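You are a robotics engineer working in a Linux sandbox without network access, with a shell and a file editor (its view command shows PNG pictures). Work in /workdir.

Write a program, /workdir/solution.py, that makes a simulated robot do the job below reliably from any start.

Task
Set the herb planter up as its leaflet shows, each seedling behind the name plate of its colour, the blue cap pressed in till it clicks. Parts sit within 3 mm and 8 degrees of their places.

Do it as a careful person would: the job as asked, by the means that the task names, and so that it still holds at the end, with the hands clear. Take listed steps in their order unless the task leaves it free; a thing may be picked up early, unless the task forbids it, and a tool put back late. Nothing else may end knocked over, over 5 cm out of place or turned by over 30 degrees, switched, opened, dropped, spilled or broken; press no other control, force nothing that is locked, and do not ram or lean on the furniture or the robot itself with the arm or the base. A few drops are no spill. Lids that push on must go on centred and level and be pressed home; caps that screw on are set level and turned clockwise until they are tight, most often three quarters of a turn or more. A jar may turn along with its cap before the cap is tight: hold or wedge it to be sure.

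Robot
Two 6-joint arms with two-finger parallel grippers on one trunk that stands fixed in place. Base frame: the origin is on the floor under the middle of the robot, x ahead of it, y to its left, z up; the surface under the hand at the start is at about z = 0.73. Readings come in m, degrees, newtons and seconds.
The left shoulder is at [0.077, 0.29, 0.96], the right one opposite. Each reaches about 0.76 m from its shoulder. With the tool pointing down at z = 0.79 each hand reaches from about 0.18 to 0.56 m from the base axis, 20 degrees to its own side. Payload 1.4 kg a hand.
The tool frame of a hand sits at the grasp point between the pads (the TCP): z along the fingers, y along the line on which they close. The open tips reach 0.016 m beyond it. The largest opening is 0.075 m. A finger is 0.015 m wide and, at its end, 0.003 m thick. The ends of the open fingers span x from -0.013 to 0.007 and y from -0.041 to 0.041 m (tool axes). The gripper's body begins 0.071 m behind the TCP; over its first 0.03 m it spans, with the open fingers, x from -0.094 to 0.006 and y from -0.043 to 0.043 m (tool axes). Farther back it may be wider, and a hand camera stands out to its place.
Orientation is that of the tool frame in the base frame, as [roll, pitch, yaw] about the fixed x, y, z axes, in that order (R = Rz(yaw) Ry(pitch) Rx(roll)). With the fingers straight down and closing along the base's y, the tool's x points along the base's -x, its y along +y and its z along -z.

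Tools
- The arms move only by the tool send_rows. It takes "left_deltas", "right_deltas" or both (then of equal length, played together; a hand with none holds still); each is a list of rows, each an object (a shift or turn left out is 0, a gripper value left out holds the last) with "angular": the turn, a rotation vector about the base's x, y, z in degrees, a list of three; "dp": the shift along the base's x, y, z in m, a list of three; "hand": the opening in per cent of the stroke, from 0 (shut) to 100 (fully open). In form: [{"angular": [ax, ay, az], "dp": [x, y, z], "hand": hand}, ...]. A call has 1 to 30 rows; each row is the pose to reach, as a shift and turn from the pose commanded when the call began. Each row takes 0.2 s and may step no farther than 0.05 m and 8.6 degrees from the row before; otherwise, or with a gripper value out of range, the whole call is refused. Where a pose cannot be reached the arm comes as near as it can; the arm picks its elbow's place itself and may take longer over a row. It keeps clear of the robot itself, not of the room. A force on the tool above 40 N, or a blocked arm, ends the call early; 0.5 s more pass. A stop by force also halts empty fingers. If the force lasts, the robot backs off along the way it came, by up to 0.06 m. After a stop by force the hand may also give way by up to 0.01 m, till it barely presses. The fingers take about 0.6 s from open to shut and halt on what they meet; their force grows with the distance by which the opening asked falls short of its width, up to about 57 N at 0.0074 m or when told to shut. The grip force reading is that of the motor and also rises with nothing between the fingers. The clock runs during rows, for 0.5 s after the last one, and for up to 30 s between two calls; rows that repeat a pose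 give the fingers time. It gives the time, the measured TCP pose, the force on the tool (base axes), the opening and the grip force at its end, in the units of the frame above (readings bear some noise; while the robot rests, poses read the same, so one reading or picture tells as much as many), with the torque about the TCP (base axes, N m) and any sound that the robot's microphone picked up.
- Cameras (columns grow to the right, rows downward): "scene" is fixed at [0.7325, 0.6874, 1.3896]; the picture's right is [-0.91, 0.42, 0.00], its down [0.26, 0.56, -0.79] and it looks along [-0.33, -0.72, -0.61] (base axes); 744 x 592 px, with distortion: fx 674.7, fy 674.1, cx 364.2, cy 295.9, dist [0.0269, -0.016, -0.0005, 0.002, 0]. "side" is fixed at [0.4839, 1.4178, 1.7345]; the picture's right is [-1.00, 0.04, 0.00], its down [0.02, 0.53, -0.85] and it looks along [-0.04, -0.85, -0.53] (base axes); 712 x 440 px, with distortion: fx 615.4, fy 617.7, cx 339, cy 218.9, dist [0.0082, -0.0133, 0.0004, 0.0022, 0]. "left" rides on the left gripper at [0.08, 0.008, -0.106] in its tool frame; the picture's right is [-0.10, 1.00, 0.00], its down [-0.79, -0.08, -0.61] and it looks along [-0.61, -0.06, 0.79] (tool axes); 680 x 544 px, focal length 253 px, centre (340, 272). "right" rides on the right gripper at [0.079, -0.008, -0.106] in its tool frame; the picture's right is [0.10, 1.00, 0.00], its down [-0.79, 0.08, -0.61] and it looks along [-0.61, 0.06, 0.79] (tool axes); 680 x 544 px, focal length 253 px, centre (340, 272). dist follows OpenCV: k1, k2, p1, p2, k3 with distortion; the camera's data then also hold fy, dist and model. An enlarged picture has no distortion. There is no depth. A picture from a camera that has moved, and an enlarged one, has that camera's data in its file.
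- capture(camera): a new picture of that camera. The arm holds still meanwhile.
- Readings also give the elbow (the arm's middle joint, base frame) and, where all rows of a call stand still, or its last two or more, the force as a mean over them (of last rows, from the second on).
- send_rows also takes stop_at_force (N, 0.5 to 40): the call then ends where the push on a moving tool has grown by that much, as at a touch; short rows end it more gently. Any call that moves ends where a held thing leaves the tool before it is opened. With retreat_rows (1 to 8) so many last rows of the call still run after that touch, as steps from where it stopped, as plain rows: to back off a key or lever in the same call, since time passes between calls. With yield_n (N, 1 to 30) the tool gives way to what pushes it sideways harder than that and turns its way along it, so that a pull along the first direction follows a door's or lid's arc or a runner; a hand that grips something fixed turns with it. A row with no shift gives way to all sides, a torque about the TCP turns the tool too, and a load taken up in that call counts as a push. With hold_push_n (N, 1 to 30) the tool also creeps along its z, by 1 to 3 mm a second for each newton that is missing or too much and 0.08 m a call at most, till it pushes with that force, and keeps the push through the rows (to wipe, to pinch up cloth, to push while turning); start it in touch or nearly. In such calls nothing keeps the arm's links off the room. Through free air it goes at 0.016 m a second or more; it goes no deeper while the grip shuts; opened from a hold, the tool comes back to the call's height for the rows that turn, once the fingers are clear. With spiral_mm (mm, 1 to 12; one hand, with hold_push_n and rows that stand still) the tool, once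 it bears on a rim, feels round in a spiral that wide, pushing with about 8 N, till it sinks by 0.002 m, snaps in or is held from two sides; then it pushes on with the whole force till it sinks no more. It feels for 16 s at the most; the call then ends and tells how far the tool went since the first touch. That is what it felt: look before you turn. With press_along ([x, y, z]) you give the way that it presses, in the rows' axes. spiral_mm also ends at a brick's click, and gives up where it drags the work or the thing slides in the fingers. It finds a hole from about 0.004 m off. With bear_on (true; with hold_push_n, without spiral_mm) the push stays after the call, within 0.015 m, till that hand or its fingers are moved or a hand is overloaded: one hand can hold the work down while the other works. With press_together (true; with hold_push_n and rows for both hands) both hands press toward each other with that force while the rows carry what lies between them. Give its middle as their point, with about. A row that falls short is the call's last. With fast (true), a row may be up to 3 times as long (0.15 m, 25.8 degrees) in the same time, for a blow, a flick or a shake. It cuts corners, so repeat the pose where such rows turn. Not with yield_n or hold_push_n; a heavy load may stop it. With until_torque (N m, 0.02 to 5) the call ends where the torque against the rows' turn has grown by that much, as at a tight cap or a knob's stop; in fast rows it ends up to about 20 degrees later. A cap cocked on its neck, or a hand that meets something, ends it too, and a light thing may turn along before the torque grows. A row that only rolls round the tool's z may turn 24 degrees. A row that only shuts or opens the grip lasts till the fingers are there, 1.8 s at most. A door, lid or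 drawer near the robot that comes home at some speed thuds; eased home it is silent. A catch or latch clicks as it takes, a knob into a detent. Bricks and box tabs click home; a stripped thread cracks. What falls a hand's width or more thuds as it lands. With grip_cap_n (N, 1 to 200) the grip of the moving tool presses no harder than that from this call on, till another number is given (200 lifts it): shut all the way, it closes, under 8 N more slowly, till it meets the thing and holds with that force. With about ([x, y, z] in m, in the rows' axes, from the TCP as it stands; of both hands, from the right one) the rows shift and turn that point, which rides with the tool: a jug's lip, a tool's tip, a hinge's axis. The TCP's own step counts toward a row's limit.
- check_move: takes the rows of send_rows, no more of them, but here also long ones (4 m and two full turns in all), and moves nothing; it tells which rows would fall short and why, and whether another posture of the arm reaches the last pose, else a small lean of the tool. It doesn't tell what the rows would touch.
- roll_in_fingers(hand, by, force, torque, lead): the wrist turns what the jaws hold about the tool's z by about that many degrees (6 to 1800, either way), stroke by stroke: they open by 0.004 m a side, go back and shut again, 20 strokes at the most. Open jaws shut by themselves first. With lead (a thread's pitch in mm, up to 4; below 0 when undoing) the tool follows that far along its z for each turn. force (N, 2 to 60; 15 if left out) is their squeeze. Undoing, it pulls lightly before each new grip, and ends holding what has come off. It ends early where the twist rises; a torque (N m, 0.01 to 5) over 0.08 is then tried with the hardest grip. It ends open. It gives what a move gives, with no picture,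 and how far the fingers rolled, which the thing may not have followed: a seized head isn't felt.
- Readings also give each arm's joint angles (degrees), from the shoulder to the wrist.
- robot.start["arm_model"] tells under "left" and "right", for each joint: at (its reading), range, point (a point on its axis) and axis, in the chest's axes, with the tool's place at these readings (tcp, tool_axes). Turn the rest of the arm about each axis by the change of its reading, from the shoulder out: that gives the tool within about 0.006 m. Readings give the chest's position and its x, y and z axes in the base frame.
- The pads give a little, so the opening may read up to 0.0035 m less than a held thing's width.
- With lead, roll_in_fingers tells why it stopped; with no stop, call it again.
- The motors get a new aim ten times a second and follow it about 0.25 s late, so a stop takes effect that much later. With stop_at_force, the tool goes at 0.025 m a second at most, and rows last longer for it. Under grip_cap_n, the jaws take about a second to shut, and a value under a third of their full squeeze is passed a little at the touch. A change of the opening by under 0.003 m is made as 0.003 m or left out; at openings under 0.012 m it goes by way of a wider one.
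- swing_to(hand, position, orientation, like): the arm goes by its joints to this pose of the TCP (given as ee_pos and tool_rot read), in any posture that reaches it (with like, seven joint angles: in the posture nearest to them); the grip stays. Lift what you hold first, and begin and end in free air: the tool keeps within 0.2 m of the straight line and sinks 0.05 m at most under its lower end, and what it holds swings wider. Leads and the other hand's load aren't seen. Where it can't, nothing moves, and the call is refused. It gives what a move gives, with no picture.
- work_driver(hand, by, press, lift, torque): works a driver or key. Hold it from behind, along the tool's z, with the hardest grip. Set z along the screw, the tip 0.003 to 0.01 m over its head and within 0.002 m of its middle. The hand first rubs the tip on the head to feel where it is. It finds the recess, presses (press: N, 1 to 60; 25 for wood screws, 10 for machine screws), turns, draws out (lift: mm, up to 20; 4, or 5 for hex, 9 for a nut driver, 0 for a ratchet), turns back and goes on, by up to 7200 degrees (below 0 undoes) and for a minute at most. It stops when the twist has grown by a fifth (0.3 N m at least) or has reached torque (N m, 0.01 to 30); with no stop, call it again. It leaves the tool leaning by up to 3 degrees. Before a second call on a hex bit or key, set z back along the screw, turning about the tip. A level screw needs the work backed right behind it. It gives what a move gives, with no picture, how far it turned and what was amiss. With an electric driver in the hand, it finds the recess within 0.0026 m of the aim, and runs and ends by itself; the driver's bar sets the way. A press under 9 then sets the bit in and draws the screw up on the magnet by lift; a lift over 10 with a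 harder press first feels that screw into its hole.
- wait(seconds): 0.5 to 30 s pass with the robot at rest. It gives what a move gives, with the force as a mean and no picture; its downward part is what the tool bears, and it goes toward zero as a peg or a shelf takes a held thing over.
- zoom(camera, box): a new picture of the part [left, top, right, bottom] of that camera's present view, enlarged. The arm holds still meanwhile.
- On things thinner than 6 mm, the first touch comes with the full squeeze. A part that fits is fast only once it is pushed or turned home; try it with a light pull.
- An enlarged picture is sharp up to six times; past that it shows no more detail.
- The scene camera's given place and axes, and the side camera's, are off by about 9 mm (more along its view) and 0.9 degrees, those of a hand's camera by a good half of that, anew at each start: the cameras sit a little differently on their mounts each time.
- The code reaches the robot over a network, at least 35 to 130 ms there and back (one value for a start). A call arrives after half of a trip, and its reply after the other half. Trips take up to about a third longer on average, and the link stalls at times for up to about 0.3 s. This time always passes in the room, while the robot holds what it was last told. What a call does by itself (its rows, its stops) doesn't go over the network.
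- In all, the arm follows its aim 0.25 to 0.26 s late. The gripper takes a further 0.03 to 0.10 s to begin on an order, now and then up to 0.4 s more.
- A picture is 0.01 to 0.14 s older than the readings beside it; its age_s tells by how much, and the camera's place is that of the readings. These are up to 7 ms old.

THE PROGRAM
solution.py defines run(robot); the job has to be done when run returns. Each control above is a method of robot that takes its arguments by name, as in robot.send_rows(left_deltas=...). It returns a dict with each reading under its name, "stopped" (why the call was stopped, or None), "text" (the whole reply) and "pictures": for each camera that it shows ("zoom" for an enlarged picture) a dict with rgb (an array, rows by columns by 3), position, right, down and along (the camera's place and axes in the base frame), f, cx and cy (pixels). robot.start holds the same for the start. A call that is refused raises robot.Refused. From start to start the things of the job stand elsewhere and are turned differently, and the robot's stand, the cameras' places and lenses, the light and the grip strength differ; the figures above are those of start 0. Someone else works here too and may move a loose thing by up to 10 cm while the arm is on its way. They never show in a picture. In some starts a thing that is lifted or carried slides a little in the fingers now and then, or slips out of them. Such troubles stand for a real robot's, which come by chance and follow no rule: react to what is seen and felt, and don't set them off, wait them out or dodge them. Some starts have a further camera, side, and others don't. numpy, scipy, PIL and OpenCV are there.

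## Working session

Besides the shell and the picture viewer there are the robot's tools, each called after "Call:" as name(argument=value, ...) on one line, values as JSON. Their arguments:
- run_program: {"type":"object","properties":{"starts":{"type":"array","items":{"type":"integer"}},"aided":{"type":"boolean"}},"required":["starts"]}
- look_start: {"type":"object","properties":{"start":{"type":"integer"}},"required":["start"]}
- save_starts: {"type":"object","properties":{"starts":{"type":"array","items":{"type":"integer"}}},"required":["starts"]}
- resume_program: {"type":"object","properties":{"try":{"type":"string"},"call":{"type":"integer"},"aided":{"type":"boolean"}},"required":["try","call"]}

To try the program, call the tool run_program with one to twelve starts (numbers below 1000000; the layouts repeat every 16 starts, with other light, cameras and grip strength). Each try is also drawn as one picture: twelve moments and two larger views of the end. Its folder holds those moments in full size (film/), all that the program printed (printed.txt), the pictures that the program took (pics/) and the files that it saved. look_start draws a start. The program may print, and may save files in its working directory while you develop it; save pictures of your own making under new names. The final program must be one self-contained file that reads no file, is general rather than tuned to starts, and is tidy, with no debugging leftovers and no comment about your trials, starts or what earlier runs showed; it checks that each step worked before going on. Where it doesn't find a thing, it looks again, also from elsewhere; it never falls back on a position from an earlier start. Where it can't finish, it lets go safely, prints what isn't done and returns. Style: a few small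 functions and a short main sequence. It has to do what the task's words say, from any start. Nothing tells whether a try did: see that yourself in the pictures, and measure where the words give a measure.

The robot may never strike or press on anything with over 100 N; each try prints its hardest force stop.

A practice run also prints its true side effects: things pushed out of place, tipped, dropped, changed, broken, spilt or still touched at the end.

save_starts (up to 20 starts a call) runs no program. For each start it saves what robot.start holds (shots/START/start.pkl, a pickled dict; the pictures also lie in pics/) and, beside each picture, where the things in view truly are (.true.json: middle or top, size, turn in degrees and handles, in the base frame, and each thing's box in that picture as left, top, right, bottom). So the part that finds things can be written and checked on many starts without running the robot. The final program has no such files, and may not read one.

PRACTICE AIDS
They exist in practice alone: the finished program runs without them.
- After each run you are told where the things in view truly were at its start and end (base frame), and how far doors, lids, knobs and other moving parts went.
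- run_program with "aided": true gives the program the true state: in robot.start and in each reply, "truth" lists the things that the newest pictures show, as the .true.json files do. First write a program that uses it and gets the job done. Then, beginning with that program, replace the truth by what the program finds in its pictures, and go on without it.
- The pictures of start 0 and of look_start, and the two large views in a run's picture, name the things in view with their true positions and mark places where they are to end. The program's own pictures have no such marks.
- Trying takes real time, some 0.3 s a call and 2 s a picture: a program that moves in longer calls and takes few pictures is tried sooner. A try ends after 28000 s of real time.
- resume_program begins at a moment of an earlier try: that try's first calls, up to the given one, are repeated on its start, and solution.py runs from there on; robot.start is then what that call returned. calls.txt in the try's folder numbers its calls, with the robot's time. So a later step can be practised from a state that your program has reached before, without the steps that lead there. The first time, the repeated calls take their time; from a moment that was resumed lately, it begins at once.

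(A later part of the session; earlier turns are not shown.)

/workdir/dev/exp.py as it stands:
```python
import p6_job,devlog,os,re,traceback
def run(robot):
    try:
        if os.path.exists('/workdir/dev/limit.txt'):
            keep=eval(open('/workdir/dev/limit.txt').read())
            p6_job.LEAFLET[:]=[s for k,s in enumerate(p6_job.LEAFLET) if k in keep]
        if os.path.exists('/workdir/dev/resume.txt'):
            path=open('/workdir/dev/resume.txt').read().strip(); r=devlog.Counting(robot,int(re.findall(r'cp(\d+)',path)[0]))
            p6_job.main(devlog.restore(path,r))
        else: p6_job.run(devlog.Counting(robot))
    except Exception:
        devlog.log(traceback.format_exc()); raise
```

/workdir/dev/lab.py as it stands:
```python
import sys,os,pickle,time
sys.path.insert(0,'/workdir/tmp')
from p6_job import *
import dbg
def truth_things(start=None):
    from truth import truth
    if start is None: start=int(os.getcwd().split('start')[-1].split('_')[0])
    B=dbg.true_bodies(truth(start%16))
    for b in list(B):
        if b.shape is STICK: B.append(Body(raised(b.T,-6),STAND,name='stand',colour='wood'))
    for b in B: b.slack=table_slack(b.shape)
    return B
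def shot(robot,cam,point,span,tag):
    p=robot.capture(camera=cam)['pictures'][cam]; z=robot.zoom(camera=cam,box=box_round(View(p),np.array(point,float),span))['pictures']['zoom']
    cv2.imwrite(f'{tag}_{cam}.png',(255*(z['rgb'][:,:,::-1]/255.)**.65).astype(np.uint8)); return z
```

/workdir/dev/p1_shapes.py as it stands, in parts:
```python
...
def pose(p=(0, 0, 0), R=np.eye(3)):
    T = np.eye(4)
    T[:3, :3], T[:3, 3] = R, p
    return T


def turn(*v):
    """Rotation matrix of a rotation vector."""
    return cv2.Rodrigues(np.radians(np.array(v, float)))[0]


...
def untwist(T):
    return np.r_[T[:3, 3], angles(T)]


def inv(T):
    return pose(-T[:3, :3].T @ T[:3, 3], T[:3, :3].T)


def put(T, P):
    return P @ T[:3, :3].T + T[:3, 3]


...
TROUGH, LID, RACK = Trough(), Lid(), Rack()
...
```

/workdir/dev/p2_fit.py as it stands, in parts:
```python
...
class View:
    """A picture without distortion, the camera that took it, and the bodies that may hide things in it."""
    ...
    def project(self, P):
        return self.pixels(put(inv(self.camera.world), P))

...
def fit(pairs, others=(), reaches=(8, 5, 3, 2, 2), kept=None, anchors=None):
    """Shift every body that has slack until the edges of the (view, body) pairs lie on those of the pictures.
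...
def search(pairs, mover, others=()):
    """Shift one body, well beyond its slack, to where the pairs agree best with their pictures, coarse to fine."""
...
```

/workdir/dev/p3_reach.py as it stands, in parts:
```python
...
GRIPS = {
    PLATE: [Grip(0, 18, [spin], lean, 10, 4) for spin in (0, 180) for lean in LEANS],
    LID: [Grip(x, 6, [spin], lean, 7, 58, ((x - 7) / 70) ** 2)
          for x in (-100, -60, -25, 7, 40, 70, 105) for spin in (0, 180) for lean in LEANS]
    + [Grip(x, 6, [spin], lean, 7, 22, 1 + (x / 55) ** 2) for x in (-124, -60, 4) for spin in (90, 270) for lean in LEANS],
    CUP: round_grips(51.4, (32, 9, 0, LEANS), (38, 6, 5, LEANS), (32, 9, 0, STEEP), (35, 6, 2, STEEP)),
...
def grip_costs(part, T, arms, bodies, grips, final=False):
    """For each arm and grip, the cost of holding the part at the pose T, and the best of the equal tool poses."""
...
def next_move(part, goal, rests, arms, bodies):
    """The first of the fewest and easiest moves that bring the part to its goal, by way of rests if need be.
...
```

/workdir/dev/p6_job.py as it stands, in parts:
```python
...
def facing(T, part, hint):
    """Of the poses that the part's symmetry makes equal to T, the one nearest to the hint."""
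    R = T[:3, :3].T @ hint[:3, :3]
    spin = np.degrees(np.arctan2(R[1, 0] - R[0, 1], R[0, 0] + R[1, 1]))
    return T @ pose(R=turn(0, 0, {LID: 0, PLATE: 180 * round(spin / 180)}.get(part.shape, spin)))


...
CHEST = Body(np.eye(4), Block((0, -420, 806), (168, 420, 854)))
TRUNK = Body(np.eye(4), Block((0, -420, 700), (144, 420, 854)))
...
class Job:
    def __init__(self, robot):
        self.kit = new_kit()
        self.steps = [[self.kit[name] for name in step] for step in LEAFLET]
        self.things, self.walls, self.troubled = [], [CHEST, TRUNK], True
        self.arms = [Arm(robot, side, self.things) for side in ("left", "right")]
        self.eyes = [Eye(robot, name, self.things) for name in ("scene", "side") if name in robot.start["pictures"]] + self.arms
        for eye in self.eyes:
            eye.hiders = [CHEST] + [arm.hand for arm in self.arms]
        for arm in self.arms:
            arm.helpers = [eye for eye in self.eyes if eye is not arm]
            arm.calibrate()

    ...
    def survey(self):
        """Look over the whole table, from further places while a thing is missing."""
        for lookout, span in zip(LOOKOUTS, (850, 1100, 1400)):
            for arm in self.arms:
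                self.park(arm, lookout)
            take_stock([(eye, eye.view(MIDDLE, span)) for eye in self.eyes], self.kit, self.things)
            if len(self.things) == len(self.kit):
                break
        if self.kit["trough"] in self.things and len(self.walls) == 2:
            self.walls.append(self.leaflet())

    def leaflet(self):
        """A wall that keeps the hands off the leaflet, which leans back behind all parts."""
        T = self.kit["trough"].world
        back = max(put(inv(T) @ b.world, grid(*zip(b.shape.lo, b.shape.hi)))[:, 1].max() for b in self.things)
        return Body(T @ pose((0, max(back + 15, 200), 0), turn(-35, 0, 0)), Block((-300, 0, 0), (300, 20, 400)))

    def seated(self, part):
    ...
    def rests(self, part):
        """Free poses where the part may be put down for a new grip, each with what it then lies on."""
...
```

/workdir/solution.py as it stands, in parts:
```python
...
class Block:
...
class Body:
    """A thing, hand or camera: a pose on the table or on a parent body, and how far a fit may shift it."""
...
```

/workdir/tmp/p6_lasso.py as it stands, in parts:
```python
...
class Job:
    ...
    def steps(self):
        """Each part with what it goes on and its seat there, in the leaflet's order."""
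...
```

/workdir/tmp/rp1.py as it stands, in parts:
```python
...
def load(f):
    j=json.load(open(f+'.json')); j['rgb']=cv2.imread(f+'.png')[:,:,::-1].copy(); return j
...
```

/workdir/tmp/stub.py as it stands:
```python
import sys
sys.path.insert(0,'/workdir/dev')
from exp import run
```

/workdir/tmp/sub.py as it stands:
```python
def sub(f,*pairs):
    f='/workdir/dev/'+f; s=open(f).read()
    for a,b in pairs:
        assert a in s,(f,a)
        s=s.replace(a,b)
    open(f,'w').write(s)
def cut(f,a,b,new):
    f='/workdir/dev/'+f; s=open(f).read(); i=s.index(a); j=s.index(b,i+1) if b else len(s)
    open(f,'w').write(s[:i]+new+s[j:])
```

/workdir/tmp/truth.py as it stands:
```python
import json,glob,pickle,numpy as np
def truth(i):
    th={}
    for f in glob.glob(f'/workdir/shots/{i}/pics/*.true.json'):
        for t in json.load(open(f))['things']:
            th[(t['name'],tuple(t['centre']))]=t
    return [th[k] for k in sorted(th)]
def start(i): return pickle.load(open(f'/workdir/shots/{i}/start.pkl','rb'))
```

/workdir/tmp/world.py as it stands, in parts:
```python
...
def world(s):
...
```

View /workdir/runs/042_start177/film.png

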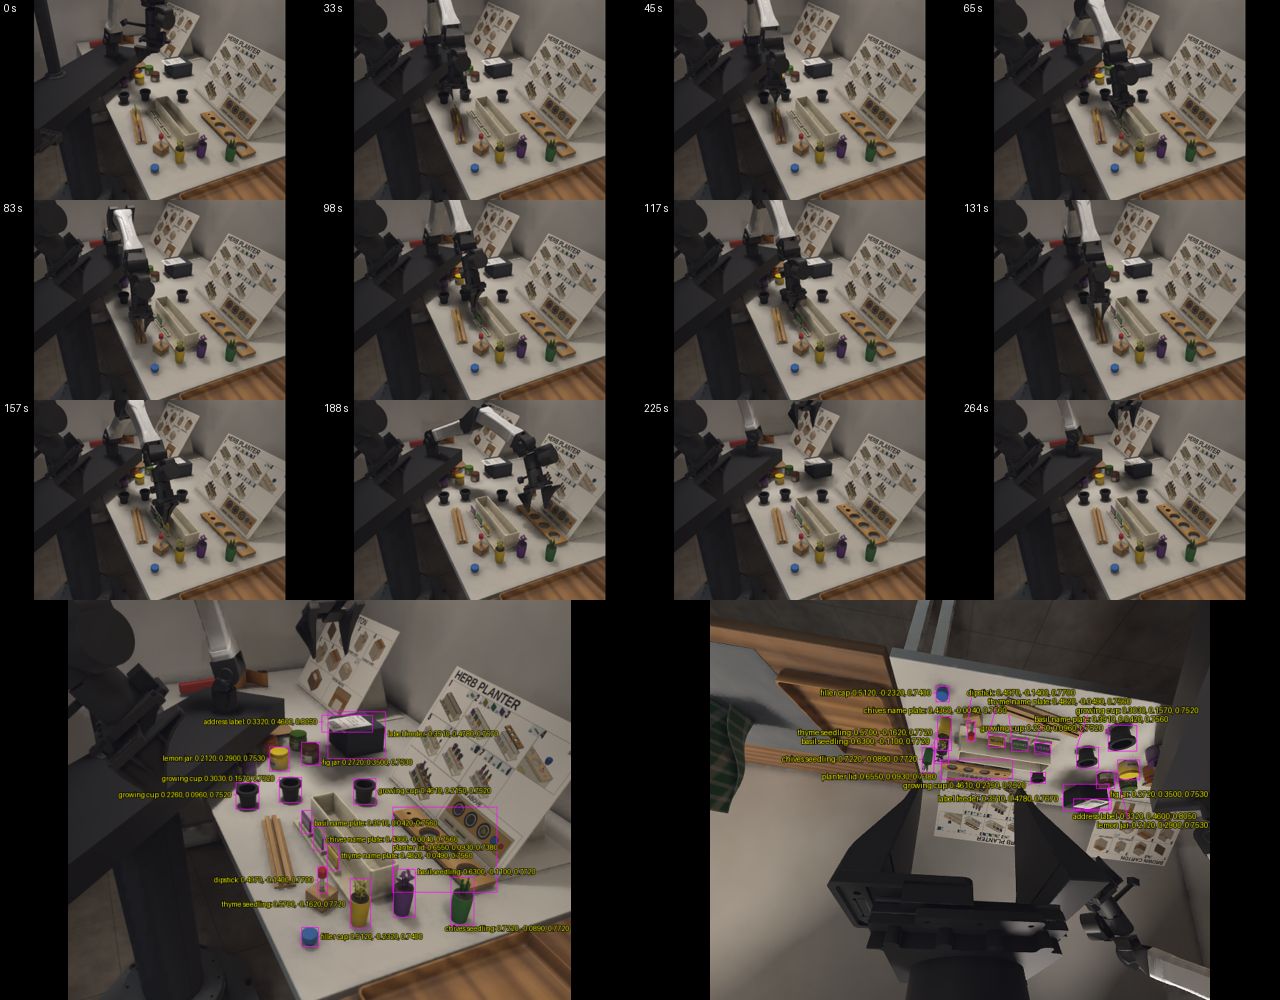

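```bash
cd /workdir; cp solution.py tmp/fallback.py; cp tmp/stub.py solution.py; cat tmp/t_plan5.py; cat tmp/world.py | head -60; ls runs/042_start177 runs/042_start177/pics | head -40
```

```text
from world import *
import p3_reach
os.chdir('/workdir/tmp/'+sys.argv.pop(1))
W=[world(s) for s in range(16)]
rel=[{n:inv(j.kit['trough'].world)@b.world for n,b in j.kit.items() if b in j.things} for j in W]
def random_world(seed):
    rng=np.random.default_rng(seed); job=world(0)
    while True:
        T=pose((*rng.normal(0,12,2),0))@W[rng.integers(16)].kit['trough'].world
        for names in (['trough'],['lid'],['cup 1'],['cup 2'],['cup 3'],['cap'],['dipstick','dipstick block'],['rack','basil plate','chives plate','thyme plate'],['basil seedling'],['chives seedling'],['thyme seedling']):
            while True:
                r=rel[rng.integers(16)]
                if all(n in r for n in names): break
            J=pose((*rng.normal(0,8*(names[0]!='trough'),2),0))
            for n in names: job.kit[n].T=T@J@r[n]
        B=list(job.kit.values()); job.things[:]=B
        ok=all(min(norm(b.world[:3,3]+(0,0,b.shape.hi[2]/2)-(77,y,960)) for y in (-290,290))<760 and b.world[0,3]>205 for b in B)
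        loose=[b for b in B if b.shape not in (PLATE,STICK)]
        ok=ok and all(clearances(put(b.world,b.shape.skin)[None],[c for c in loose if c is not b],40)[0,1:].min()>22 for b in loose if b.shape is not TROUGH)
        if ok: break
    job.walls[2:]=[job.leaflet()]
    return job
for s in map(int,sys.argv[1:]):
    job=world(s) if s<16 else random_world(s); out=[]; t0=time.time()
    for step in job.steps:
        todo=[p for p in step if p in job.things]
        while todo:
            part=min(todo,key=job.turn_of); txt=''; todo.remove(part); d=distance(part.world[:3,3],job.arms)
            for _ in range(4):
                goal=facing(part.home,part,part.world); rests=job.rests(part); m=next_move(part,goal,[T for T,_ in rests],job.arms,job.bodies())
                if not m: txt+=f'NONE({part.name} {part.world[:2,3].round()})'; part.T=goal; break
                a,g,G,stop,Ge=m; st=stance_of(np.array([part.world@G,stop@Ge]),a.shoulder)
                c=[pose_costs((T@X)[None],a,o,[b for b in job.bodies() if b is not part])[0] for T,X,o in ((part.world,G,g.opening),(raised(stop,7*(part.shape in DROP)),Ge,g.width+12))]
                txt+=a.name[0]+(f'[c{c[0]:.0f},{c[1]:.0f}]' if max(c)>7 else '')+(f'({d:.0f} w{g.width:.0f} d{g.depth} p{st[0,3]:.0f} s{leeway(st)[0][0]:.0f} z{(put(part.world@G,Hand(50).bulk)[:,2].min()-730):.0f})' if d>700 and stop is goal and len(txt)<1 or g.squeeze else ''); part.T=stop@Ge@inv(G)
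                if stop is goal: break
            out.append(txt)
        out.append('|')
    print(s,' '.join(out),f'{time.time()-t0:.0f}s',flush=True)
import sys; sys.path[:0]=['/workdir/dev','/workdir/tmp']
from lab import *
from truth import start,truth
class R: pass
def world(s):
    r=R(); r.start=start(s); Arm.calibrate=lambda self:None; job=Job(r); B=truth_things(s)
    if not any(b.shape is TROUGH for b in B):
        ref=truth_things(11); j0=[t for t in truth(11) if 'plum' in t['name']][0]; j1=[t for t in truth(s) if 'plum' in t['name']][0]
        B.append(Body(pose(1000*(np.array(j1['centre'])-j0['centre']))@[b for b in ref if b.shape is TROUGH][0].T,TROUGH,name='trough',colour='cream'))
    for b in job.kit.values():
        c=[x for x in B if x.shape is b.shape and x.colour==b.colour]
        if c: B.remove(c[0]); b.T=c[0].T; job.things.append(b)
    job.walls.append(job.leaflet())
    for a,sg in zip(job.arms,(1,-1)): a.hand.T=pose((335,sg*320,1030),turn(0,0,-45*sg)@turn(0,144,0))
    return job
runs/042_start177:
calls.txt
film
film.png
pics
printed.txt
solution.py

runs/042_start177/pics:
000_left.json
000_left.png
000_right.json
000_right.png
000_scene.json
000_scene.png
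000_side.json
000_side.png
002_zoom.json
002_zoom.png
004_zoom.json
004_zoom.png
006_zoom.json
006_zoom.png
009_zoom.json
009_zoom.png
013_zoom.json
013_zoom.png
014_zoom.json
014_zoom.png
017_zoom.json
017_zoom.png
020_zoom.json
020_zoom.png
025_left.json
025_left.png
026_zoom.json
026_zoom.png
031_left.json
031_left.png
032_zoom.json
```

```bash
cd /workdir/tmp; cat > t_l1.py <<'E'
from world import *
os.chdir('/workdir/tmp/a')
job=world(1); lid=job.kit['lid']; tr=job.kit['trough']
print('trough',tr.world[:2,3],'lid in trough frame',untwist(inv(tr.world)@lid.world),'wall',untwist(inv(tr.world)@job.walls[2].world))
for p in job.steps[0]: p.T=p.home
for shift in ((0,0),(-31,51)):
    lid.T=pose((*shift,0))@lid.T
    print('lid',untwist(inv(tr.world)@lid.world))
    for walls in (job.walls,job.walls[:2]):
        B=job.things+walls
        c=grip_costs(lid,lid.world,job.arms,B,GRIPS[LID])[0]
        print(' grips ok',(c<1000).sum(1),c.min(1))
        goal=facing(lid.home,lid,lid.world); m=next_move(lid,goal,[T for T,_ in job.rests(lid)],job.arms,B)
        print(m and (m[0].name,m[1].width,m[3] is goal,untwist(m[2])))
E
python3 t_l1.py; python3 - <<'E'
import json,glob
for s in range(16):
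    fs=glob.glob(f'/workdir/shots/{s}/*.true.json')+glob.glob(f'/workdir/shots/{s}/pics/*.true.json')
    names=set()
    for f in fs:
        d=json.load(open(f))
        d=d if isinstance(d,list) else d.get('things',d)
        for t in d: names.add(t['name'])
    print(s,[n for n in names if 'leaf' in n])
E
```

```text
trough [494.9  13.9] lid in trough frame [115.3 155.    0.    0.    0.  179. ] wall [  0.  201.4   0.  -35.   -0.    0. ]
lid [115.3 155.    0.    0.    0.  179. ]
 grips ok [13  0] [   1.2 1014.3]
('left', 58, False, array([  74.8,   -0. ,   22.7, -171.2,    0. ,   55.6]))
 grips ok [13  0] [   1.2 1014.3]
('left', 58, False, array([  74.8,   -0. ,   22.7, -171.2,    0. ,   55.6]))
lid [ 57.3 169.1   0.    0.    0.  179. ]
 grips ok [0 0] [1000.9 1008.9]
None
 grips ok [25  0] [   0.9 1008.9]
('left', 58, False, array([  12.4,   -0. ,   22.3, -168.6,    0. ,   63. ]))
0 []
1 []
2 []
3 []
4 []
5 []
6 []
7 []
8 []
9 []
10 []
11 []
12 []
13 []
14 []
15 []
```

```bash
cd /workdir; ls runs/042_start177/film
```

```text
00_0s.png
01_33s.png
02_45s.png
03_65s.png
04_83s.png
05_98s.png
06_117s.png
07_131s.png
08_157s.png
09_188s.png
10_225s.png
11_264s.png
```

View /workdir/runs/042_start177/film/09_188s.png

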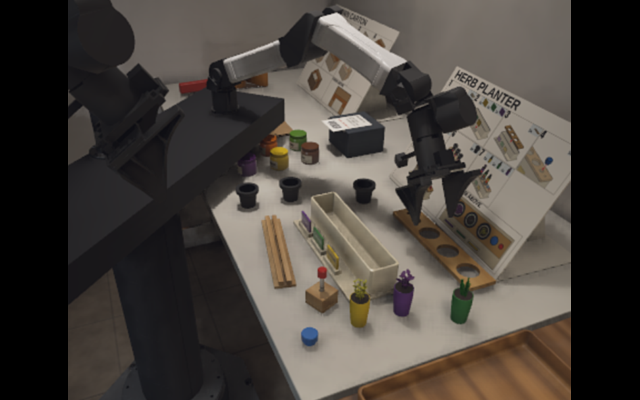

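```bash
cd /workdir/tmp; cat dev/lab.py 2>/dev/null || cat ../dev/lab.py; cat topdown.py; cat ../dev/dbg.py; ls ../runs/042_start177/pics | tail -30
```

```text
import sys,os,pickle,time
sys.path.insert(0,'/workdir/tmp')
from p6_job import *
import dbg
def truth_things(start=None):
    from truth import truth
    if start is None: start=int(os.getcwd().split('start')[-1].split('_')[0])
    B=dbg.true_bodies(truth(start%16))
    for b in list(B):
        if b.shape is STICK: B.append(Body(raised(b.T,-6),STAND,name='stand',colour='wood'))
    for b in B: b.slack=table_slack(b.shape)
    return B
def shot(robot,cam,point,span,tag):
    p=robot.capture(camera=cam)['pictures'][cam]; z=robot.zoom(camera=cam,box=box_round(View(p),np.array(point,float),span))['pictures']['zoom']
    cv2.imwrite(f'{tag}_{cam}.png',(255*(z['rgb'][:,:,::-1]/255.)**.65).astype(np.uint8)); return z
import sys; sys.path.insert(0,'tmp'); sys.path.insert(0,'dev')
from truth import *
from dbg import *
ims=[]
for i in range(16):
    im=np.full((380,480,3),255,np.uint8)
    def px(P): return np.int32(np.c_[240-P[:,1]*.42,370-P[:,0]*.42])
    for s in (1,-1):
        c=px(np.array([[60,300*s]]))[0]
        for r in (489,675): cv2.circle(im,tuple(c),int(r*.42),(220,220,220),1)
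        cv2.circle(im,tuple(c),4,(0,0,0),-1)
    for t in truth(i):
        n=t['name']; a,b=np.array(t['size'][:2])*500
        W=pose(np.array(t['centre'])*1000,turn(0,0,t['yaw']))
        col={'bas':(200,0,150),'chi':(0,160,0),'thy':(0,200,220),'fil':(255,0,0),'dip':(0,0,255),'gro':(0,0,0)}.get(n[:3],(0,120,200) if 'lid' in n else (140,140,140))
        if any(k in n for k in('cup','seedl','cap','jar')) or n=='dipstick': cv2.circle(im,tuple(px(W[None,:3,3])[0]),int(a*.42),col,2)
        else:
            cv2.polylines(im,[px(put(W,np.array([[-a,-b,0],[a,-b,0],[a,b,0],[-a,b,0]])))],True,col,1)
            if 'lid' in n or 'trough' in n: cv2.circle(im,tuple(px(put(W,np.array([[-92,0,0]])))[0]),7,col,1)
    cv2.putText(im,str(i),(5,20),0,.7,(0,0,0),2)
    ims.append(im)
cv2.imwrite('tmp/a.png',np.vstack([np.hstack(ims[k:k+4]) for k in range(0,16,4)]))
from p2_fit import *
import p2_fit
def draw(view,bodies,scale=1,gain=.65,others=None):
    im=(255*(view.rgb[:,:,::-1]/255.)**gain).astype(np.uint8); im=cv2.resize(im,None,fx=scale,fy=scale,interpolation=cv2.INTER_CUBIC)
    for b in bodies:
        P,Q,uv,n=edge_samples(view,b); k=in_sight(view,b,P,bodies if others is None else others)
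        if not k.any(): continue
        off,w=find_edges(view,uv[k],n[k],2)
        for u,o,c in zip(uv[k],off,w):
            cv2.circle(im,tuple(np.int32(((u+.5)*scale-.5)*8)),8,(0,255,0) if abs(o)<1.2 and c>.2 else (0,0,255),-1,cv2.LINE_AA,3)
    return im
def tool(r,h): return pose(np.array(r[h+'_ee_pos'])*1000,Rotation.from_euler('xyz',r[h+'_tool_rot'],degrees=True).as_matrix())
def true_bodies(T):
    out=[]
    for t in T:
        n=t['name']; s=TROUGH if 'trough' in n else LID if 'lid' in n else CUP if 'cup' in n else POT if 'seedl' in n else PLATE if 'name pl' in n else CAP if 'cap' in n else STICK if n=='dipstick' else None
        if s is None: continue
        W=pose((t['centre'][0]*1000,t['centre'][1]*1000,t['foot_top_z'][0]*1000),turn(0,0,t['yaw']))
        if s is TROUGH: W=W@pose((0,14,0))
        c={'bas':'purple','chi':'green','thy':'yellow','fil':'blue','dip':'red','gro':'black'}.get(n[:3],'wood' if s is LID else 'cream' if s is TROUGH else None)
        out.append(Body(W,s,name=n,colour=c))
        if n=='thyme name plate': out.append(Body(raised(W,-6),RACK,name='rack',colour='wood'))
    return out
258_zoom.json
258_zoom.png
259_zoom.json
259_zoom.png
260_zoom.json
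260_zoom.png
261_zoom.json
261_zoom.png
263_zoom.json
263_zoom.png
264_zoom.json
264_zoom.png
265_zoom.json
265_zoom.png
266_zoom.json
266_zoom.png
267_zoom.json
267_zoom.png
268_zoom.json
268_zoom.png
269_zoom.json
269_zoom.png
270_zoom.json
270_zoom.png
271_zoom.json
271_zoom.png
272_zoom.json
272_zoom.png
273_zoom.json
273_zoom.png
```

```bash
cd /workdir/tmp; cat > t_leaf.py <<'E'
from world import *
os.chdir('/workdir/tmp')
ims=[]
Y=float(sys.argv[1]); lean=float(sys.argv[2]); x0,x1,H=map(float,sys.argv[3:6])
for s,cam in ((1,'scene'),(2,'scene'),(0,'scene'),(4,'scene'),(5,'scene'),(7,'scene')):
    job=world(s); tr=job.kit['trough']; v=View(start(s)['pictures'][cam]); v.camera.slack=np.array([6,6,9,.6,.6,.6])
    for b in job.things: b.slack=np.zeros(6)
    pairs=[(v,b) for b in job.things]; search(pairs,v.camera,job.things); fit(pairs,job.things)
    im=(255*(v.rgb[:,:,::-1]/255.)**.65).astype(np.uint8).copy()
    W=tr.world@pose((0,Y,0),turn(-lean,0,0))
    uv=v.project(put(W,np.array([[x0,0,0],[x1,0,0],[x1,0,H],[x0,0,H]])))
    cv2.polylines(im,[np.int32(uv)],True,(0,0,255),1)
    for y in range(150,300,25):
        uv=v.project(put(tr.world,np.array([[-250,y,0],[250,y,0]]))); cv2.polylines(im,[np.int32(uv)],False,(255,0,0) if y%50 else (0,160,0),1)
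    ims.append(cv2.copyMakeBorder(im[:600,:740],0,max(0,600-im.shape[0]),0,max(0,740-im.shape[1]),0))
cv2.imwrite('a.png',np.vstack([np.hstack(ims[:3]),np.hstack(ims[3:])]))
E
python3 t_leaf.py 220 35 -150 150 300
```

```text
(no output)
```

View /workdir/tmp/a.png

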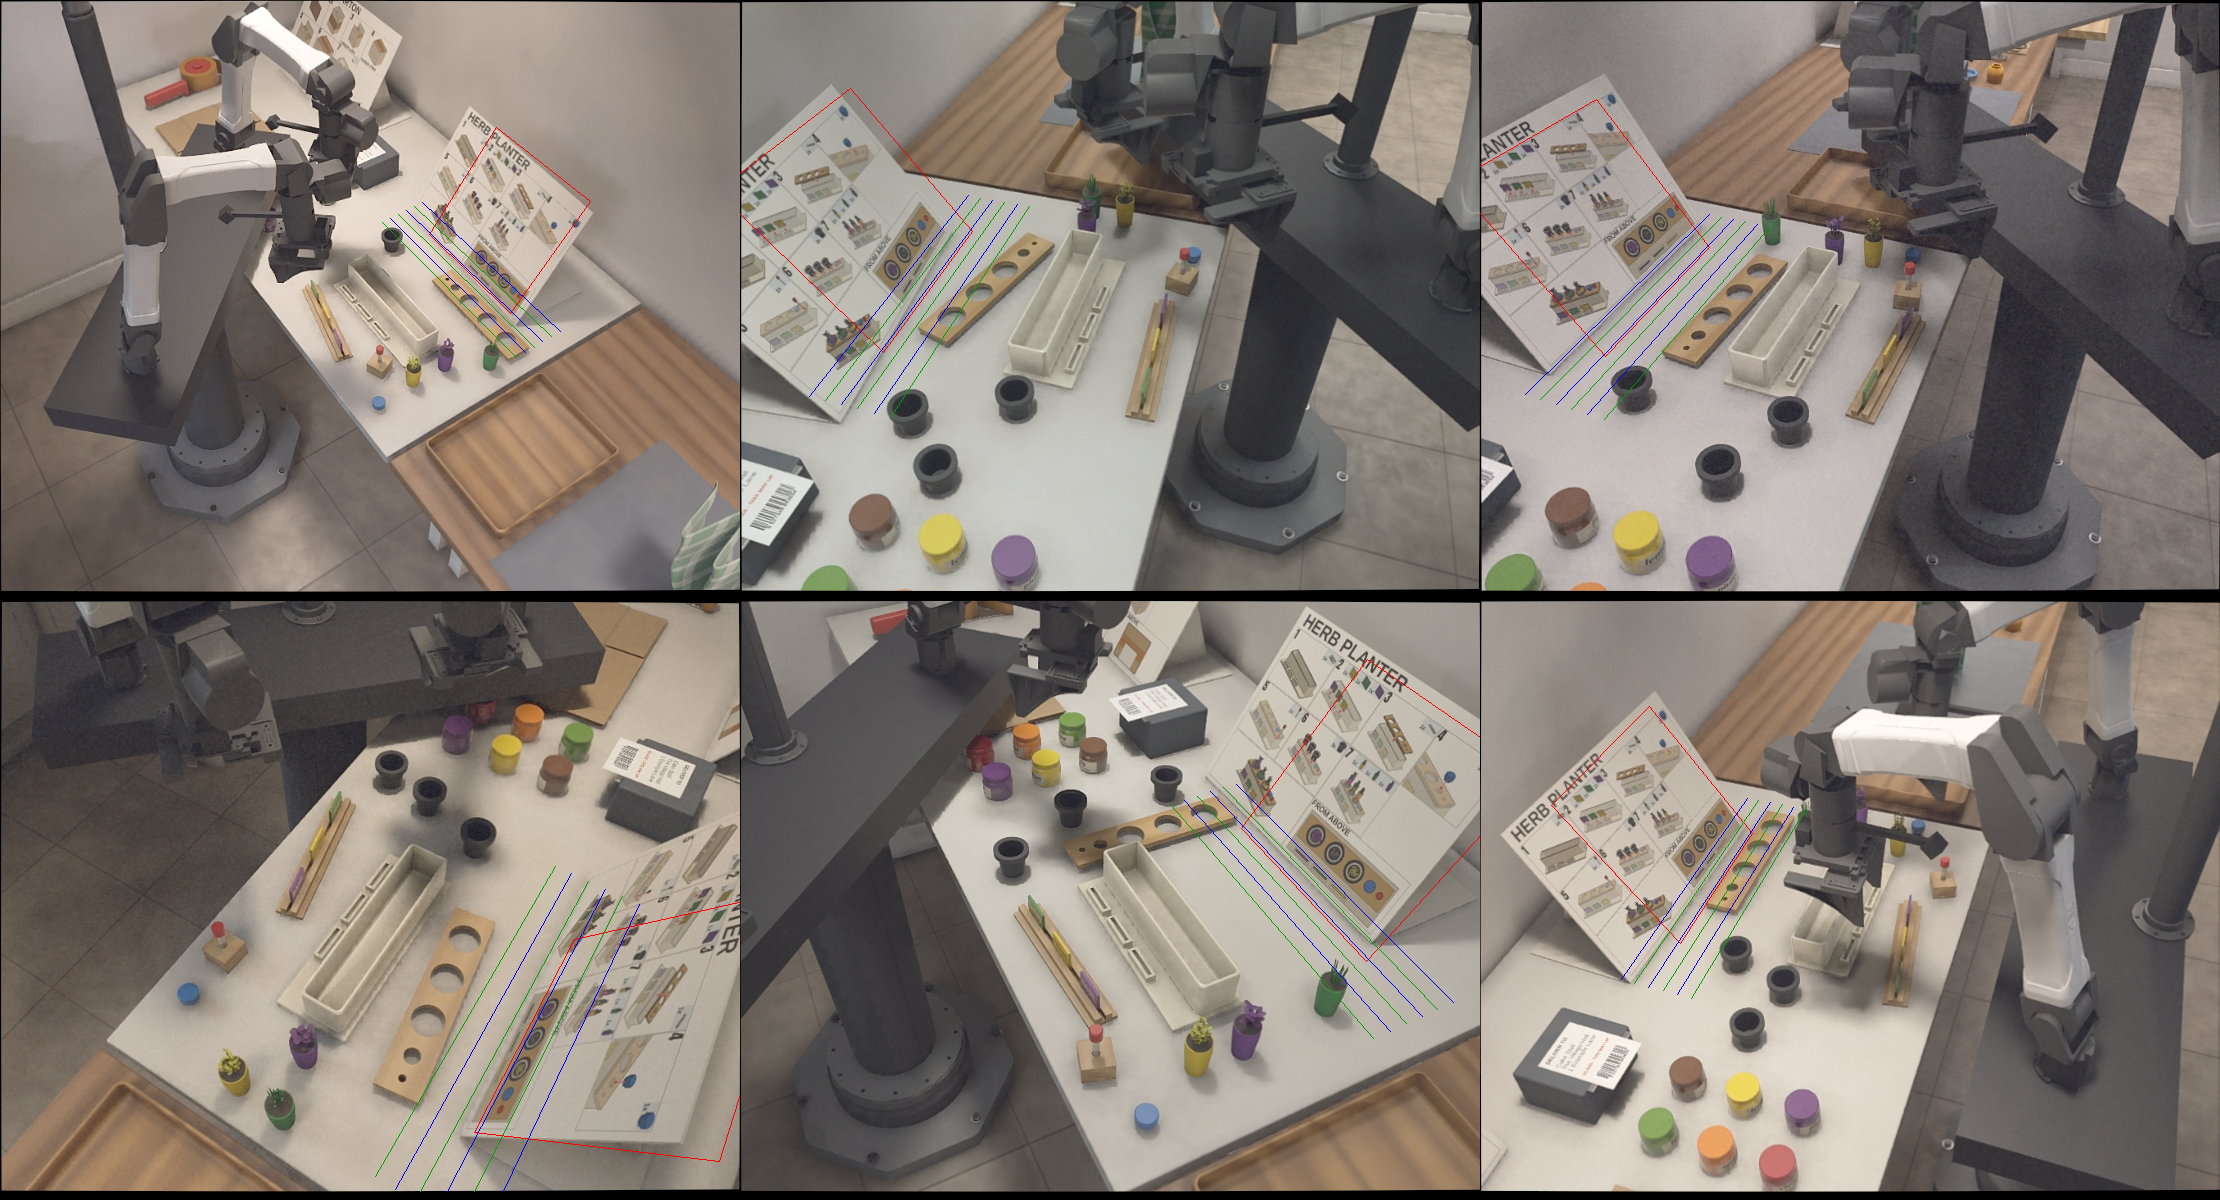

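```bash
cd /workdir/tmp; cat > e.py <<'E'
from sub import *
sub('p6_job.py',
('''        self.things, self.walls, self.troubled = [], [CHEST, TRUNK], True
''','''        self.things, self.walls, self.troubled = [], [CHEST, TRUNK], True
        self.free_depth = 200  # how far behind the trough the table is known to be free
'''),
('''        if self.kit["trough"] in self.things and len(self.walls) == 2:
            self.walls.append(self.leaflet())
''','''        if self.kit["trough"] in self.things:
            self.walls = [CHEST, TRUNK, self.leaflet()]
'''),
('''        return Body(T @ pose((0, max(back + 15, 200), 0), turn(-35, 0, 0)), Block((-300, 0, 0), (300, 20, 400)))
''','''        self.free_depth = max(self.free_depth, back + 15)
        return Body(T @ pose((0, self.free_depth, 0), turn(-35, 0, 0)), Block((-300, 0, 0), (300, 20, 400)))
'''))
E
python3 e.py; sed -i 's/^    print(.lid.,untwist(inv(tr.world)@lid.world))/&; job.walls[2]=job.leaflet()/' t_l1.py; python3 t_l1.py; cat ../solution.py
```

```text
trough [494.9  13.9] lid in trough frame [115.3 155.    0.    0.    0.  179. ] wall [  0.  201.4   0.  -35.   -0.    0. ]
lid [115.3 155.    0.    0.    0.  179. ]
 grips ok [13  0] [   1.2 1014.3]
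('left', 58, False, array([  74.8,   -0. ,   22.7, -171.2,    0. ,   55.6]))
 grips ok [13  0] [   1.2 1014.3]
('left', 58, False, array([  74.8,   -0. ,   22.7, -171.2,    0. ,   55.6]))
lid [ 57.3 169.1   0.    0.    0.  179. ]
 grips ok [25  0] [   0.9 1008.9]
('left', 58, False, array([  12.4,   -0. ,   22.3, -168.6,    0. ,   63. ]))
 grips ok [25  0] [   0.9 1008.9]
('left', 58, False, array([  12.4,   -0. ,   22.3, -168.6,    0. ,   63. ]))
import sys
sys.path.insert(0,'/workdir/dev')
from exp import run
```

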